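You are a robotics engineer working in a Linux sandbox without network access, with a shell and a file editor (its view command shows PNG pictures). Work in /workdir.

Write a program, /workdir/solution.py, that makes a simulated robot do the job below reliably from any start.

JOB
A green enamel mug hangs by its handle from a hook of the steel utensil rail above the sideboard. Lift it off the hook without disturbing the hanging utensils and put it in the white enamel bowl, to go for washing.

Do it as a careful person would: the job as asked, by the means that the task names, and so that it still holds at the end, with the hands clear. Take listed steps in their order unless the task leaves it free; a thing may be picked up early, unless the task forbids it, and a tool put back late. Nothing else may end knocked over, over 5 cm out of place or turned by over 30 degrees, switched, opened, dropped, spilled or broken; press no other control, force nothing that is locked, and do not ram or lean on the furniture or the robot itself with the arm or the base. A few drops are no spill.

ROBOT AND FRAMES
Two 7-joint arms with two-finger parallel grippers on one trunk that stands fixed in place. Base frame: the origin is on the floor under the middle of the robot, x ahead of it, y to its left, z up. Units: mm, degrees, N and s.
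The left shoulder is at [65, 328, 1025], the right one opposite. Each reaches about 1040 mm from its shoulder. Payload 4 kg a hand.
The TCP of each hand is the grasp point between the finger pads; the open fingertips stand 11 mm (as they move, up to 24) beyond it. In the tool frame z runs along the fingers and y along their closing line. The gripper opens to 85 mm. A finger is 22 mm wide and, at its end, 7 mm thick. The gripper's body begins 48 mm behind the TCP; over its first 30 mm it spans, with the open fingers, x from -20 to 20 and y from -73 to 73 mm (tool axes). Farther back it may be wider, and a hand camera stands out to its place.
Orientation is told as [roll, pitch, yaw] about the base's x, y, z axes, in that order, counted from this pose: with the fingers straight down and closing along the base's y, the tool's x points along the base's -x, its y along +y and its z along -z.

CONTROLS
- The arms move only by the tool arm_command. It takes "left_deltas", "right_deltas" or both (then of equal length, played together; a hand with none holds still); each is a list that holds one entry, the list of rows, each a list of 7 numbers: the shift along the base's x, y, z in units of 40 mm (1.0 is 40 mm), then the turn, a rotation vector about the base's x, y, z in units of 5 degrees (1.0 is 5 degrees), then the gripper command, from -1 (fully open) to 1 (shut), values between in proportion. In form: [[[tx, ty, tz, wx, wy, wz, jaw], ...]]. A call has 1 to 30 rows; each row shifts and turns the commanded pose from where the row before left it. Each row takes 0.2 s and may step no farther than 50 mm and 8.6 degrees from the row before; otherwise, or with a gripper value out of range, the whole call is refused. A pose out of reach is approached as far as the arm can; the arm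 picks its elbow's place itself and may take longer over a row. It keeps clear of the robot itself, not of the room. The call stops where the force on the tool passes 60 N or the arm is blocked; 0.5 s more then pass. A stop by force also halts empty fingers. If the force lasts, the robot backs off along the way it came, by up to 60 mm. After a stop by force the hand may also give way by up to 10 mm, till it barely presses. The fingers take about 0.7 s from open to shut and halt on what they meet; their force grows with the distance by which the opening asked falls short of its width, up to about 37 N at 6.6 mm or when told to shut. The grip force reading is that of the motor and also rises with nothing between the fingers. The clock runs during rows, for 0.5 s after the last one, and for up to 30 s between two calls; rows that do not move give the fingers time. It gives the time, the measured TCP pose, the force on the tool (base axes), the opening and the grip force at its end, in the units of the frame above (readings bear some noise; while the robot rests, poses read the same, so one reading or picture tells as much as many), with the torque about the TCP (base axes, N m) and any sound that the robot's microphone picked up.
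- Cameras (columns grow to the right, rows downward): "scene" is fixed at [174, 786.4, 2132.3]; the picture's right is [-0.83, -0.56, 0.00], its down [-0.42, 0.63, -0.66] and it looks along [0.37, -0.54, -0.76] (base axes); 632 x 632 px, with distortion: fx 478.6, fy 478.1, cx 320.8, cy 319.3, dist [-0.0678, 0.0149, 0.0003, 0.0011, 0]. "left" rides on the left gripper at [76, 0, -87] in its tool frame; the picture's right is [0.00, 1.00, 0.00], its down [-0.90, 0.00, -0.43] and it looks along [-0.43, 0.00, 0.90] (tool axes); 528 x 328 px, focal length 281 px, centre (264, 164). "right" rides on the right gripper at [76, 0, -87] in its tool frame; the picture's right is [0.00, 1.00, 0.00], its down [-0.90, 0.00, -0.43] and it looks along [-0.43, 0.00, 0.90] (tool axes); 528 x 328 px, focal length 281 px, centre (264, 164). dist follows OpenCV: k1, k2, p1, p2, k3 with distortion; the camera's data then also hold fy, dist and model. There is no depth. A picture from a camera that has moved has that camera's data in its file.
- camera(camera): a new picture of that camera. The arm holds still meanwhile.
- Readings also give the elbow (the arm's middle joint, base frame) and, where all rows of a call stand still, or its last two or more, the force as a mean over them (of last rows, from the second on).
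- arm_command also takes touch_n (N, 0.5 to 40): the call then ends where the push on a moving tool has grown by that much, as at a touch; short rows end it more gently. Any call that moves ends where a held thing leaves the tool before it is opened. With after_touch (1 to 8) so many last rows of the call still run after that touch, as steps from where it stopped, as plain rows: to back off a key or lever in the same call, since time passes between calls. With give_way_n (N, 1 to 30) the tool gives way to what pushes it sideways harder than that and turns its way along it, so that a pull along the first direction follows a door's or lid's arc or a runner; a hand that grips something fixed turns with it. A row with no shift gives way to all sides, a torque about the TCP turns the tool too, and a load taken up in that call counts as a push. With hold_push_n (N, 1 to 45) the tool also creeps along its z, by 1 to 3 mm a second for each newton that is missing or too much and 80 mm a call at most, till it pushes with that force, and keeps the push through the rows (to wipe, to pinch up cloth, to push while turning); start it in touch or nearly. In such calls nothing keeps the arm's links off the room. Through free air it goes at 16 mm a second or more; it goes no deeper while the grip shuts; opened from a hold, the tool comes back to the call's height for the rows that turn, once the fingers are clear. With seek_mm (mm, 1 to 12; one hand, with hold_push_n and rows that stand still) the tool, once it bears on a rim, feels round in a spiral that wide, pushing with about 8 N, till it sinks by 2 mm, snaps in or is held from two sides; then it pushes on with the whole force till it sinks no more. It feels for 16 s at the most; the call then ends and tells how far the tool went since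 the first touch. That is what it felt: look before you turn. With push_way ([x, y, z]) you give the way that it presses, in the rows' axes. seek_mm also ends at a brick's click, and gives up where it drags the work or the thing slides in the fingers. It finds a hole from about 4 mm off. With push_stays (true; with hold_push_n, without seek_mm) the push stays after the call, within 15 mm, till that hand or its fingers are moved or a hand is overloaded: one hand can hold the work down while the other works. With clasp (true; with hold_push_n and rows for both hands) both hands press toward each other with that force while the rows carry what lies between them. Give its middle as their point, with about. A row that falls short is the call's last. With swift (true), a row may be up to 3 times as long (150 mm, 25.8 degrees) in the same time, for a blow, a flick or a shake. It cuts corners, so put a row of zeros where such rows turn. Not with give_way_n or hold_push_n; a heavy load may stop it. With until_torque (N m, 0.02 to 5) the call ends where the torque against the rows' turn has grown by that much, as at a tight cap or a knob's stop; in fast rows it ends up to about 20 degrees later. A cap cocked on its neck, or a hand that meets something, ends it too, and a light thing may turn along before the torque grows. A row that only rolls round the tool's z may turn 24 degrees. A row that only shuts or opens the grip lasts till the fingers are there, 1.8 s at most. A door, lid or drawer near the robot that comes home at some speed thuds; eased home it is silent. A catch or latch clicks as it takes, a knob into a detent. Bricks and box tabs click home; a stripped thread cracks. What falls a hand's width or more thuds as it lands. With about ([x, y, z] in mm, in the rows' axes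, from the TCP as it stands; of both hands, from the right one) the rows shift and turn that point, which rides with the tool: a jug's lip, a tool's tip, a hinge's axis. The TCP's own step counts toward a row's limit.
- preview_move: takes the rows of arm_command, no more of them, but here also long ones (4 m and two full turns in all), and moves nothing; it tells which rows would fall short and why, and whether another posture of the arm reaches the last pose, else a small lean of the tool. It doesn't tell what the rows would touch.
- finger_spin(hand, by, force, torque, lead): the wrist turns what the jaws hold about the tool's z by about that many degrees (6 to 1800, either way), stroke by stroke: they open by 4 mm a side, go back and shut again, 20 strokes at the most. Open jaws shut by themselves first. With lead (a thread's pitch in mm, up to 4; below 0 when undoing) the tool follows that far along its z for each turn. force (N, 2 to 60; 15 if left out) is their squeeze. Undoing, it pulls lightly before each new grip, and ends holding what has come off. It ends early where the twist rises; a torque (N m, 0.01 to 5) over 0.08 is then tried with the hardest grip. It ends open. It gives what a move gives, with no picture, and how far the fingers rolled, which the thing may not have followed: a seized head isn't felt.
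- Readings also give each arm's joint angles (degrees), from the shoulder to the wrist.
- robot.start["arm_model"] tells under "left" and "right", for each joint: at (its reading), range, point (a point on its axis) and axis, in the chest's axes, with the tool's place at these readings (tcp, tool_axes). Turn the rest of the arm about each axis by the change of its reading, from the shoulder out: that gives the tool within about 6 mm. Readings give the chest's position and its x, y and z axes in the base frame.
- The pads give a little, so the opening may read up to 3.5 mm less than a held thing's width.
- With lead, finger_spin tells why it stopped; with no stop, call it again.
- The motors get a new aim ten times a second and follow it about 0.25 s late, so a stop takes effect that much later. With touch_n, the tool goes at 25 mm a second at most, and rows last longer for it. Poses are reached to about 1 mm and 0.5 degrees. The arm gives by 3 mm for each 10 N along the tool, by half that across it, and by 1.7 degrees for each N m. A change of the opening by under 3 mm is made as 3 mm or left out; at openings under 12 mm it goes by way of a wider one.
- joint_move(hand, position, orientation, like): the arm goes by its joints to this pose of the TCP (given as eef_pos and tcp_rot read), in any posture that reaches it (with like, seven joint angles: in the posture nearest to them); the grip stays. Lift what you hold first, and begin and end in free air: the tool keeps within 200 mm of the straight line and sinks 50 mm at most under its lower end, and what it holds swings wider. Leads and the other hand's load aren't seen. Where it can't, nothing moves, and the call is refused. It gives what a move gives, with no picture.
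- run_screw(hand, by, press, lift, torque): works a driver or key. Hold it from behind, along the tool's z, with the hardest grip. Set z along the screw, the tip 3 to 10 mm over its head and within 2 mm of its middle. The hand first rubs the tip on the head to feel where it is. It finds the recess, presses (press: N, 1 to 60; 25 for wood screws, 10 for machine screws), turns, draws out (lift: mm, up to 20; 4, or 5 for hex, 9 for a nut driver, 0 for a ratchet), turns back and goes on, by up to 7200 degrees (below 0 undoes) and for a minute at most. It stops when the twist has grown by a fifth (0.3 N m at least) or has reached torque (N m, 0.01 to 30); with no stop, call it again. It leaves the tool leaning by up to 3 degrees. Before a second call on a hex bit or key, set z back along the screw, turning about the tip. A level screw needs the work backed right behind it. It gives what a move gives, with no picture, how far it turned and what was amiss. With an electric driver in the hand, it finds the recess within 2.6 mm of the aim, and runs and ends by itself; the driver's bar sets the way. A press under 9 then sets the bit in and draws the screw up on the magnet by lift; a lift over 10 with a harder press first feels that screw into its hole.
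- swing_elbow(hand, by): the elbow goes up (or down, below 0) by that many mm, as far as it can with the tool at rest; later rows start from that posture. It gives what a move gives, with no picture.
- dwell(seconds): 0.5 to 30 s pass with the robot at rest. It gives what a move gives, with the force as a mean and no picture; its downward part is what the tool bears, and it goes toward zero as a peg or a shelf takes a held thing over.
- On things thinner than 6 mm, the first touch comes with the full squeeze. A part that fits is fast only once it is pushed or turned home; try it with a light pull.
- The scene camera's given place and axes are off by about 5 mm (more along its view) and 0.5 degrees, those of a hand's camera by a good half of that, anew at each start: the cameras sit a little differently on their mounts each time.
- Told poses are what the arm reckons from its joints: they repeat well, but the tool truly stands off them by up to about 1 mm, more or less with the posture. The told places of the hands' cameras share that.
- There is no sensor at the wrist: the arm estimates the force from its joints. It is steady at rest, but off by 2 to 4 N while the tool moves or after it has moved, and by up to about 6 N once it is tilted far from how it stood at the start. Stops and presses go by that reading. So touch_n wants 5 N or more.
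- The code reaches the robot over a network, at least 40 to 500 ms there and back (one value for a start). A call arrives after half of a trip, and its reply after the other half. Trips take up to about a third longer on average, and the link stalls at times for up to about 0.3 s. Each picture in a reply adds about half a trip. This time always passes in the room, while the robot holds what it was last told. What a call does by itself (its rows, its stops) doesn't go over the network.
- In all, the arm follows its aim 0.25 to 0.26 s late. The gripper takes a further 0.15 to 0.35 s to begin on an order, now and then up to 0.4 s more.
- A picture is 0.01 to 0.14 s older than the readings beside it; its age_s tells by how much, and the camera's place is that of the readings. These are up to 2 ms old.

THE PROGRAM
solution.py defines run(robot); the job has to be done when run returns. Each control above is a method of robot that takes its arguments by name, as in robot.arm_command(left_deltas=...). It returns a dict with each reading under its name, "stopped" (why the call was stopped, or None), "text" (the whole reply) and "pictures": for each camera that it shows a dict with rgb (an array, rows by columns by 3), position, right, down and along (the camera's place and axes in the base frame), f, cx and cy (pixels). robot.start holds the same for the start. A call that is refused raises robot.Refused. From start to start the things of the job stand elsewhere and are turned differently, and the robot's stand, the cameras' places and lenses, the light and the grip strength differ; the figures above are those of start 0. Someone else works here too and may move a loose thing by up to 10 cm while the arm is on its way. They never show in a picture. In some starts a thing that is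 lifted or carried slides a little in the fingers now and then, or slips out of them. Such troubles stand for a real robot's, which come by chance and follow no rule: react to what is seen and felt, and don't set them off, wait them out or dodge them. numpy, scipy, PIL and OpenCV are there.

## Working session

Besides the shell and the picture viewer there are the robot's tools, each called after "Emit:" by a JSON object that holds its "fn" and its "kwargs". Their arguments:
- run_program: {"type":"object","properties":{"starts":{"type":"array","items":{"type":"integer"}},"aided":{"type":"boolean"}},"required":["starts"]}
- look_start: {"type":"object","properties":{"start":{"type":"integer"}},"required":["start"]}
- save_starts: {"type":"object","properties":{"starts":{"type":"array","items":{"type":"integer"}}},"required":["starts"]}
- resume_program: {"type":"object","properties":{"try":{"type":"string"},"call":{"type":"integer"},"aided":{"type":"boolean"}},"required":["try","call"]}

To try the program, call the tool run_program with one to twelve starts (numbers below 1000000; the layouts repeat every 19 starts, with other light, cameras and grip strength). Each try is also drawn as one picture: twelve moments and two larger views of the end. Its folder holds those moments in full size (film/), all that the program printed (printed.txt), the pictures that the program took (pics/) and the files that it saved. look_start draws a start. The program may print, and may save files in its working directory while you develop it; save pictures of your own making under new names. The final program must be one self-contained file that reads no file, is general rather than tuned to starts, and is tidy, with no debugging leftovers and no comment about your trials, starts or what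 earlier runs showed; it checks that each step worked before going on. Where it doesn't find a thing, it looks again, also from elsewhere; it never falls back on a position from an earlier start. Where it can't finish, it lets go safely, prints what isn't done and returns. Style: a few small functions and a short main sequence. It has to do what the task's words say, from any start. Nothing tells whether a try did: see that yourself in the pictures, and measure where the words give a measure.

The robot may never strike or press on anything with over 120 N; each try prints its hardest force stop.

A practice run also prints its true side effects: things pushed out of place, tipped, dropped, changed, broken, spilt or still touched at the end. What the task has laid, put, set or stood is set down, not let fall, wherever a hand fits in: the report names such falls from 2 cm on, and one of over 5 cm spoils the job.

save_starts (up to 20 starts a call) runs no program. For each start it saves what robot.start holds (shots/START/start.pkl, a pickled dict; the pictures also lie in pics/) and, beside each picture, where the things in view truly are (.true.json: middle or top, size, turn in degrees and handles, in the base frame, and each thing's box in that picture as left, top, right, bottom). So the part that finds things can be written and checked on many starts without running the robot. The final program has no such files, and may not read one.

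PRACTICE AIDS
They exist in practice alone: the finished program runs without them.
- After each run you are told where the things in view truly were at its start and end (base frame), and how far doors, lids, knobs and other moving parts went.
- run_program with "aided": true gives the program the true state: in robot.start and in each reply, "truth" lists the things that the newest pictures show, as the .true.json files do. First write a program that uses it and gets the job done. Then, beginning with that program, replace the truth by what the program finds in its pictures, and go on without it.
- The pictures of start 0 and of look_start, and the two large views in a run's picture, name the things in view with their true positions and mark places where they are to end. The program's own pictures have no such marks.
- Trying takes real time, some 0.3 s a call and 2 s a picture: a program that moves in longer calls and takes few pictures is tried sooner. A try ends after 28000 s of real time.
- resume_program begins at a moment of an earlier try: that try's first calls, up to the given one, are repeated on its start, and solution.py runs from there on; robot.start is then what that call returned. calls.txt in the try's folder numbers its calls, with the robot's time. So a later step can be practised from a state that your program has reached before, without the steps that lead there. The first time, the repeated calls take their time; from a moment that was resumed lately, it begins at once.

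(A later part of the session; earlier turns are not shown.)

```bash
cd /workdir && wc solution.py && diff solution.py dev/s5.py && cat solution.py
```

```text
  505  2760 22195 solution.py
"""Lift the green enamel mug off its hook and stand it in the white enamel bowl.

Poses are 4 x 4 frames in the robot's base frame (mm, degrees). The mug's frame lies in the middle of
its base, z toward the mouth, x toward the handle. The bowl's frame lies in the middle of its rim,
z up, x toward the wall.
"""
import cv2
import numpy as np
from scipy.interpolate import CubicSpline
from scipy.ndimage import map_coordinates
from scipy.optimize import least_squares
from scipy.spatial.transform import Rotation

UP = np.array([0.0, 0.0, 1.0])
OPEN, SHUT = -1.0, 1.0
FINGERS_DOWN = np.diag([-1.0, 1.0, -1.0])
CAMERA_AT = np.array([76.3, 0.0, -86.5])
CAMERA_AXES = np.array([[0, -0.903, -0.43], [1, 0, 0], [0, -0.43, 0.903]])
FINGER_CORNERS = np.array([[11, 49.5, 8], [11, 42.5, 8], [-11, 42.5, 8], [-11, 42.5, -24]])
CLIPPED = 240  # brighter pixels tell nothing about colour

MUG_RINGS = ((32.0, 0.0), (37.2, 3.0), (39.6, 81.5))  # radius and height of foot, lower wall and mouth
MUG_MIDDLE, MUG_SIDE_AREA = np.array([0, 0, 41.0]), 6800.0
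HANDLE = CubicSpline(range(7), [(43, 0, 18), (54.5, 0, 21), (64, 0, 25.5), (70, 0, 36.5),
                                (69.5, 0, 55.5), (61, 0, 67), (38, 0, 67)])(np.linspace(0, 6, 60))
HANDLE_RADIUS = 5.0
BOWL_RADIUS, BOWL_DEPTH = 85.5, 55.0

# The fingers close across the body, this high above the base; the hand leans toward the mouth, so
# that it stays over the bowl's rim when the mug stands inside.
GRIP_HEIGHT, GRIP_LEAN = 64.0, 35.0
# The way of the handle's top off the hook: outward, upward, and the mug's swing away from the wall.
OFF_THE_HOOK = ((2, 6.5, 3), (5, 13.5, 7), (10, 18, 10), (14, 20.5, 11), (18, 22.5, 11), (22, 24, 11),
                (30, 25, 11), (50, 25, 11))


class Setback(Exception):
    """A step did not work."""


# ---------------------------------------------------------------- geometry

def unit(vector):
    return vector / np.linalg.norm(vector, axis=-1, keepdims=True)


def turn(rotvec):
    return Rotation.from_rotvec(rotvec, degrees=True).as_matrix()


def frame(origin, z, x):
    """The frame with this z axis whose x axis is nearest to x."""
    z = unit(np.asarray(z, float))
    x = unit(x - z * np.dot(x, z))
    return np.vstack([np.column_stack([x, np.cross(z, x), z, origin]), [0, 0, 0, 1]])


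def place(pose, points):
    return np.asarray(points) @ pose[:3, :3].T + pose[:3, 3]


def moved(pose, shift=0.0, rotvec=(0, 0, 0), about=(0, 0, 0)):
    """The pose turned about a point (given in its own frame) and shifted."""
    result = pose.copy()
    result[:3, :3] = turn(rotvec) @ pose[:3, :3]
    result[:3, 3] += place(pose, about) - place(result, about) + shift
    return result


def difference(start, goal):
    rotation = Rotation.from_matrix(goal[:3, :3] @ start[:3, :3].T)
    return goal[:3, 3] - start[:3, 3], rotation.as_rotvec(degrees=True)


def circle(radius, height=0.0, count=48):
    angle = np.linspace(0, 2 * np.pi, count, endpoint=False)
    return np.column_stack([radius * np.cos(angle), radius * np.sin(angle), np.full(count, height)])


def grid(*ranges):
    return np.stack(np.meshgrid(*ranges), -1).reshape(-1, len(ranges))


def camera_pose(eye, target, down):
    """The tool pose that aims the hand's camera from eye at target."""
    camera = frame(eye, target - eye, np.cross(down, target - eye))
    return camera @ np.linalg.inv(frame(CAMERA_AT, CAMERA_AXES[:, 2], CAMERA_AXES[:, 0]))


def hand_pose(origin, heading, pitch):
    """The tool pose with the fingers along a heading and pitched down, the camera underneath."""
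    axes = turn(UP * heading) @ turn([0, pitch, 0])
    return frame(origin, axes[:, 0], -axes[:, 2])


def grasp_pose(mug, side):
    """The tool pose that takes the mug from a side (a direction square to its axis)."""
    axis, lean = mug[:3, 2], np.radians(GRIP_LEAN)
    return frame(place(mug, [0, 0, GRIP_HEIGHT]), -side * np.cos(lean) - axis * np.sin(lean), -axis)


# ---------------------------------------------------------------- robot

class Arm:
    """One arm with its gripper and camera."""

    def __init__(self, robot, hand):
        self.robot, self.hand, self.state, self.jaw = robot, hand, robot.start, OPEN
        self.model = robot.start["arm_model"][hand]
        self.shoulder = np.add(self.model["point"][1], robot.start["chest position"])
        self.mount_error, self.colour_cast = np.zeros(3), 0.0

    def read(self, name):
        return np.array(self.state[f"{self.hand}_{name}"], float)

    def pose(self):
        axes = Rotation.from_euler("xyz", self.read("tcp_rot"), degrees=True).as_matrix() @ FINGERS_DOWN
        return frame(self.read("eef_pos"), axes[:, 2], axes[:, 0])

    def move(self, *goals, step=30.0, **options):
        """Goes straight through the goals; tells whether it came to the last without a stop."""
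        rows = []
        for start, goal in zip((self.pose(), *goals), goals):
            shift, rotvec = difference(start, goal)
            count = 1 + int(max(np.linalg.norm(shift) / step, np.linalg.norm(rotvec) / 6))
            rows += [[*(shift / count / 40).tolist(), *(rotvec / count / 5).tolist(), self.jaw]] * count
        for first in range(0, len(rows), 30):
            self.state = self.robot.arm_command(**{f"{self.hand}_deltas": [rows[first:first + 30]]}, **options)
            if self.state["stopped"]:
                return False
        return np.linalg.norm(difference(self.pose(), goals[-1]), axis=1).max() < 4

    def grip(self, jaw):
        self.jaw = jaw
        self.move(*[self.pose()] * 3)

    def holds_mug(self):
        return self.jaw == SHUT and 68 < self.read("width") < 83

    def look(self):
        return View(self, self.robot.camera(camera=self.hand)["pictures"][self.hand])


def unwind_wrist(arm):
    """Rolls the hand round so that the last joint has room for turning the camera underneath."""
    start, way = arm.pose(), np.array(arm.model["axis"][6])
    roll = -120 * np.sign(arm.model["axis"][0][2]) - arm.read("joint angles")[6]
    if abs(roll) > 90:
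        arm.move(*[moved(start, rotvec=way * roll * part / 4) for part in (1, 2, 3, 4)])


def let_go(arm):
    """Opens the fingers and draws them back."""
    arm.grip(OPEN)
    arm.move(moved(arm.pose(), -80 * arm.pose()[:3, 2]))


# ---------------------------------------------------------------- seeing

class View:
    """A picture of a hand's camera."""

    def __init__(self, arm, picture):
        self.arm, self.rgb, self.told_eye = arm, picture["rgb"], np.array(picture["position"])
        self.axes = np.column_stack([picture["right"], picture["down"], picture["along"]])
        self.focal, self.centre = picture["f"], np.array([picture["cx"], picture["cy"]])
        self.size = np.array(self.rgb.shape[1::-1])

    def eye(self):
        return self.told_eye + self.axes @ self.arm.mount_error

    def scale(self, points):
        """Pixels per mm at these points."""
        return self.focal / np.maximum((points - self.eye()) @ self.axes[:, 2], 1.0)

    def project(self, points):
        return (points - self.eye()) @ self.axes[:, :2] * self.scale(points)[..., None] + self.centre

    def ray(self, pixels):
        return self.axes[:, 2] + (pixels - self.centre) / self.focal @ self.axes[:, :2].T


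def sample(image, pixels):
    return map_coordinates(image, [pixels[..., 1] - 0.5, pixels[..., 0] - 0.5], order=1, mode="nearest")


def log_image(image, blur):
    return np.log(cv2.GaussianBlur(np.float32(image), (0, 0), blur) + 10)


def calibrate(arm, views):
    """Takes the camera's colour cast from the wall, and its true place from the open fingers' outline."""
    pixels = np.vstack([cv2.blur(view.rgb, (5, 5)).reshape(-1, 3) for view in views[:2]]) + 10.0
    wall = pixels[(pixels[:, 1] > 0.55 * np.percentile(pixels[:, 1], 80)) & (pixels.max(1) < 10 + CLIPPED)]
    arm.colour_cast = np.percentile(np.log(wall[:, 1] / wall[:, 0]), 65)
    edge = np.linspace(FINGER_CORNERS[:-1], FINGER_CORNERS[1:], 10)[1:-1].reshape(-1, 3)
    edge = (np.vstack([edge, edge * [1, -1, 1]]) - CAMERA_AT) @ CAMERA_AXES
    outward = np.tile([[0, -1], [-0.98, -0.18], [-0.92, 0.4]], (8, 1))
    outward = np.vstack([outward, outward * [-1, 1]])
    brightest, error = np.max([view.rgb.mean(2) for view in views], 0), np.zeros(3)
    for step in (1.2, 0.5, 0.2):
        light, errors = log_image(brightest, 0.4 + 1.5 * step), error + step * grid(*[range(-8, 9)] * 3)
        points = edge - errors[:, None]
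        pixels = points[..., :2] / points[..., 2:] * views[0].focal + views[0].centre
        error = errors[(sample(light, pixels + outward) - sample(light, pixels - outward)).sum(1).argmax()]
    arm.mount_error = error


def green_mask(view, least):
    red, green, blue = log_image(view.rgb, 0.7).transpose(2, 0, 1)
    mask = (green - red > view.arm.colour_cast + least) & (green > blue) & (view.rgb[..., 0] < CLIPPED)
    return cv2.morphologyEx(np.uint8(mask), cv2.MORPH_OPEN, np.ones((3, 3)))


def green_patch(view, least=0.11):
    """The mask of the largest green patch; it is empty where there is none to speak of."""
    _, labels, stats, _ = cv2.connectedComponentsWithStats(green_mask(view, least))
    areas = stats[:, cv2.CC_STAT_AREA] * (np.arange(len(stats)) > 0)
    return np.uint8((labels == areas.argmax()) & (areas.max() > 400))


def patch_middle(mask):
    return np.argwhere(mask).mean(0)[::-1] + 0.5


def green_outline(view):
    """The green patch's edge, each point moved out to the sharpest change in colour and brightness."""
    mask, colour = green_patch(view), log_image(view.rgb, 0.7)
    contours, _ = cv2.findContours(mask, cv2.RETR_LIST, cv2.CHAIN_APPROX_NONE)
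    points = np.vstack([np.empty((0, 2))] + [c[::2, 0] + 0.5 for c in contours if len(c) > 20])
    points = points[((points > 2) & (points < view.size - 2)).all(1)]
    slopes = np.gradient(cv2.GaussianBlur(np.float32(mask), (0, 0), 2.0))[::-1]
    outward = -unit(np.column_stack([sample(slope, points) for slope in slopes]) + 1e-9)[:, None]
    lines = points[:, None] + np.arange(-2, 5, 0.25)[:, None] * outward
    green, light = (sample(image, lines - 0.6 * outward) - sample(image, lines + 0.6 * outward)
                    for image in (colour[..., 1] - colour[..., 0], colour.mean(2)))
    return lines[np.arange(len(lines)), (green + 0.6 * abs(light)).argmax(1)]


def off_mug(view, pixels, mug):
    """How many pixels these lie outside the green part of a mug at that pose (below 0: inside)."""
    ways = circle(1, count=120)[:, :2].T

    def outside(points):
        return (pixels @ ways - (view.project(place(mug, points)) @ ways).max(0)).max(1)

    rings, handle = [circle(*ring) for ring in MUG_RINGS], place(mug, HANDLE)
    off_handle = np.linalg.norm(pixels[:, None] - view.project(handle), axis=2) - HANDLE_RADIUS * view.scale(handle)
    distance = np.minimum(outside(np.vstack(rings)), off_handle.min(1))
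    mouth_shows = (view.eye() - mug[:3, 3]) @ mug[:3, 2] > MUG_RINGS[-1][1]
    return np.maximum(distance, -outside(rings[-1])) if mouth_shows else distance


def fit_mug(views, guesses, rule):
    """The pose that fits the outlines best while rule(pose) stays near zero, and the share that fits."""
    outlines = [green_outline(view) for view in views]
    if not all(len(outline) for outline in outlines):
        return guesses[0], 0.0

    def misses(mug):
        return np.concatenate([off_mug(view, outline, mug) for view, outline in zip(views, outlines)])

    def refine(guess, tolerance):
        def residuals(change):
            mug = moved(guess, change[:3], change[3:], MUG_MIDDLE)
            miss = misses(mug) / tolerance
            return np.r_[np.sign(miss) * np.sqrt(np.log1p(miss ** 2)), rule(mug)]
        fit = least_squares(residuals, np.zeros(6), x_scale=10, max_nfev=20, ftol=1e-3)
        return fit.cost, moved(guess, fit.x[:3], fit.x[3:], MUG_MIDDLE)

    rough = sorted((refine(guess, 3.0) for guess in guesses), key=lambda fit: fit[0])[:3]
    mug = min((refine(guess, 0.8) for _, guess in rough), key=lambda fit: fit[0])[1]
    return mug, np.mean(abs(misses(mug)) < 2.5)


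def hanging(mug):
    """A hanging mug has its handle straight above its axis and its mouth tipped up."""
    return 100 * np.array([2 * mug[2, 1], min(mug[2, 0], 0), min(mug[2, 2], 0)])


def rim_score(view, centres, gap, hidden):
    """How well level circles about these centres run along an edge that is white on the inside."""
    blue = log_image(view.rgb[..., 2], gap / 3)
    inner, outer = (view.project(centres[:, None] + circle(BOWL_RADIUS + side)) for side in (-gap, gap))
    seen = ((outer > 1) & (outer < view.size - 1)).all(-1) & (sample(hidden, inner) == 0)
    contrast = np.clip(sample(blue, inner) - sample(blue, outer), -0.3, 0.7) / 0.7
    return (contrast * seen).sum(1) / np.maximum(seen.sum(1), 24)


def find_rim(view, centres):
    """The middle of the bowl's rim near one of the centres, and its score; a held mug hides part of it."""
    hidden = cv2.dilate(green_patch(view, 0.16), np.ones((9, 9))) * view.arm.holds_mug()
    scores, found = rim_score(view, centres, 9, hidden), []
    for _ in range(3):
        centre = centres[scores.argmax()]
        scores[np.linalg.norm(view.project(centres) - view.project(centre), axis=1) < 40] = -1
        for gap, step in ((6, 3.0), (3, 1.5), (1.5, 0.6)):
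            near = centre + step * grid(*[range(-5, 6)] * 3)
            centre = near[rim_score(view, near, gap, hidden).argmax()]
        found.append((centre, rim_score(view, centre[None], 4, hidden)[0]))
    return max(found, key=lambda rim: rim[1])


# ---------------------------------------------------------------- steps

def find_bowl(arms):
    """Looks down with each hand, then from higher up and to the sides; gives the arm over the bowl."""
    starts = [arm.pose() for arm in arms]
    for rise, yaw in ((0, 0), (120, 0), (120, 40), (120, -40)):
        for arm, start in zip(arms, starts):
            if rise:
                arm.move(moved(start, UP * rise, UP * yaw))
            view = arm.look()
            rays = view.ray(grid(range(0, view.size[0], 8), range(-24, view.size[1], 8)))
            rays = rays[rays[:, 2] < -0.3]
            centres = [view.eye() - rays / rays[:, 2:] * drop for drop in np.geomspace(170, 520, 14) + rise]
            centre, score = find_rim(view, np.vstack(centres))
            if score > 0.75:
                return arm, frame(centre, UP, np.array([1.0, 0, 0]))
    raise Setback("the bowl was not found")


def find_hanging_mug(arm):
    """Looks up ahead, then to the sides, and measures a green thing within reach from a second place."""
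    eye, tilted = arm.shoulder + [260, -80, 290], [0, -0.5, 1]
    for heading in (0, -30, 30):
        arm.move(camera_pose(eye, eye + turn(UP * heading) @ [400, 10, 310], tilted))
        views = [arm.look()]
        calibrate(arm, views)
        mask = green_patch(views[0])
        if mask.sum() < MUG_SIDE_AREA * (views[0].focal / 800) ** 2:
            continue
        middle = eye + views[0].ray(patch_middle(mask)) * views[0].focal * np.sqrt(MUG_SIDE_AREA / mask.sum())
        arm.move(camera_pose(eye + [50, -100, 60], middle + 35 * UP, tilted))
        views.append(arm.look())
        calibrate(arm, views)
        axes = unit(circle(1, 0.4, 8))
        mug, share = fit_mug(views, [frame(middle - MUG_MIDDLE[2] * axis, axis, UP) for axis in axes], hanging)
        if share > 0.5:
            return mug, views
    raise Setback("the mug was not found")


def away_from_wall(arm, mug):
    out = unit(mug[:3, 1] * [1, 1, 0])
    return out * np.sign(out @ (arm.shoulder - mug[:3, 3]))


def hook_grasp(arm, mug):
    """From below and in front, so that the fingers miss both the wall and the handle."""
    return grasp_pose(mug, unit(0.72 * away_from_wall(arm, mug) - 0.69 * mug[:3, 0]))


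def measure_again(arm, mug, views):
    """Adds a picture from where the hand is and fits the hanging mug anew."""
    views.append(arm.look())
    calibrate(arm, views)
    mug, share = fit_mug(views, [mug], hanging)
    if share < 0.4:
        raise Setback("the mug could not be measured")
    return mug


def close_in(arm, mug, views):
    """Measures the mug from nearer, last with the open fingers right in front of it."""
    middle, mouthward = place(mug, MUG_MIDDLE), unit(mug[:3, 2] * [1, 1, 0])
    eye = middle + 180 * away_from_wall(arm, mug) + 110 * mouthward - 70 * UP
    arm.move(camera_pose(eye, middle + 25 * UP, UP + 0.6 * mouthward))
    mug = measure_again(arm, mug, views)
    grasp = hook_grasp(arm, mug)
    arm.move(moved(grasp, -80 * grasp[:3, 2]))
    return measure_again(arm, mug, views)


def take_hold(arm, mug):
    """Closes the fingers on the hanging mug; gives its pose in the tool's frame."""
    grasp = hook_grasp(arm, mug)
    if not (arm.move(moved(grasp, -70 * grasp[:3, 2])) and arm.move(grasp, touch_n=8)):
        raise Setback("the fingers did not get round the mug")
    arm.grip(SHUT)
    if not arm.holds_mug():
        raise Setback("the fingers missed the mug")
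    return np.linalg.inv(arm.pose()) @ mug


def carry(arm, *goals, **options):
    """Moves with the mug in the hand; tells whether it came to the last goal."""
    arrived = arm.move(*goals, **options)
    if not arm.holds_mug():
        raise Setback("the mug slipped out of the fingers")
    return arrived


def unhook(arm, mug):
    """Lifts the handle over the hook's tip; where it catches, goes back and lifts it higher."""
    start, out = arm.pose(), away_from_wall(arm, mug)
    top = place(np.linalg.inv(start) @ mug, HANDLE[place(mug, HANDLE)[:, 2].argmax()])
    for stretch in (1.0, 1.2, 1.4):
        way = [moved(start, out * outward + UP * upward * stretch, np.cross(out, UP) * swing, top)
               for outward, upward, swing in OFF_THE_HOOK]
        if carry(arm, *way, touch_n=9):
            carry(arm, moved(way[-1], 90 * out - 40 * UP))
            return
        reached = np.argmin([np.linalg.norm(place(pose, top) - place(arm.pose(), top)) for pose in way])
        carry(arm, *way[:reached][::-1], start, touch_n=12)
    raise Setback("the handle did not come off the hook")


def find_bowl_again(view, bowl, reach, least):
    """Updates the bowl's place if its rim shows within reach of where it was; tells whether it does."""
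    steps = range(-reach, reach + 1, 6)
    centre, score = find_rim(view, place(bowl, grid(steps, steps, [0])))
    sight = centre - view.eye()
    centre += sight / sight[2] * (bowl[2, 3] - centre[2]) / 2  # along the sight line to the mean height
    found = score > least and abs(centre - bowl[:3, 3]).max() < reach + 6
    if found:
        bowl[:3, 3] = centre
    return found


def mug_in_hand(view, held):
    """The mug's pose in the tool's frame; it may have slid and tipped between the pads."""
    tool = view.arm.pose()

    def between_pads(mug):
        now = np.linalg.inv(tool) @ mug
        return np.r_[100 * now[1, 2], now[1, 3], 100 * (now[1, 0] - held[1, 0]), 5 * (now[:3, 2] - held[:3, 2])]

    mug, share = fit_mug([view], [tool @ held], between_pads)
    return np.linalg.inv(tool) @ mug if share > 0.3 else held


def standing_pose(bowl, held):
    """The tool pose that stands the held mug in the bowl, with room for the handle."""
    tool = bowl @ hand_pose([0, 0, 0], 90, np.clip(np.degrees(np.arcsin(-held[2, 2])), 30, 60))
    mug = tool @ held
    return moved(tool, place(bowl, [0, 0, -BOWL_DEPTH]) - 6 * mug[:3, 0] - mug[:3, 3])


def lower_into_bowl(arm, bowl, held):
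    """Finds the bowl again from beside it and from just above, and brings the mug near its bottom.

    If that keeps failing, it ends over the place where the bowl was last seen.
    """
    for beside in ([90, -190, 210], [140, -190, 260], [30, -190, 260], [90, -190, 210]):
        carry(arm, bowl @ hand_pose(beside, 52, 70))
        if not find_bowl_again(arm.look(), bowl, 132, 0.72):
            continue
        carry(arm, bowl @ hand_pose([0, -25, 92], 90, 70))
        view = arm.look()
        held = mug_in_hand(view, held)
        if not find_bowl_again(view, bowl, 12, 0.5):
            continue
        standing = standing_pose(bowl, held)
        above = moved(standing, 85 * UP)
        if carry(arm, above) and carry(arm, moved(standing, 15 * UP), touch_n=8):
            return
        carry(arm, above)
    carry(arm, moved(standing_pose(bowl, held), 85 * UP))


def set_down(arm, bowl):
    """Goes down till the mug bears on something."""
    pose = arm.pose()
    arm.move(moved(pose, UP * (bowl[2, 3] - 25 - pose[2, 3])), step=3, touch_n=8)
    if arm.holds_mug() and not arm.state["stopped"]:
        raise Setback("the mug met nothing to stand on")


def mug_is_in_bowl(arm, bowl):
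    """Looks over the rim, if need be from a second place, whether a good patch of green shows inside."""
    inside = np.vstack([circle(radius, count=radius) for radius in range(4, 65, 4)])
    for eye in ([0, -190, 165], [110, -170, 150]):
        arm.move(camera_pose(place(bowl, eye), place(bowl, 30 * UP), UP))
        view = arm.look()
        seen = find_bowl_again(view, bowl, 132, 0.6)
        share = sample(green_mask(view, 0.13), view.project(place(bowl, inside))).mean()
        if seen and share > 0.08:
            return True
    return False


def run(robot):
    try:
        arm, bowl = find_bowl([Arm(robot, "left"), Arm(robot, "right")])
        unwind_wrist(arm)
        for _ in range(3):
            mug, views = find_hanging_mug(arm)
            bowl = frame(bowl[:3, 3], UP, -away_from_wall(arm, mug))
            try:
                mug = close_in(arm, mug, views)
                held = take_hold(arm, mug)
                unhook(arm, mug)
                lower_into_bowl(arm, bowl, held)
            except Setback as setback:
                print(f"Setback: {setback}.")
            else:
                set_down(arm, bowl)
            let_go(arm)
            if mug_is_in_bowl(arm, bowl):
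                print("Done: the mug is in the bowl.")
                return
        raise Setback("three attempts failed")
    except (Setback, robot.Refused) as setback:
        print(f"Not done, the mug is not in the bowl: {setback}.")
```

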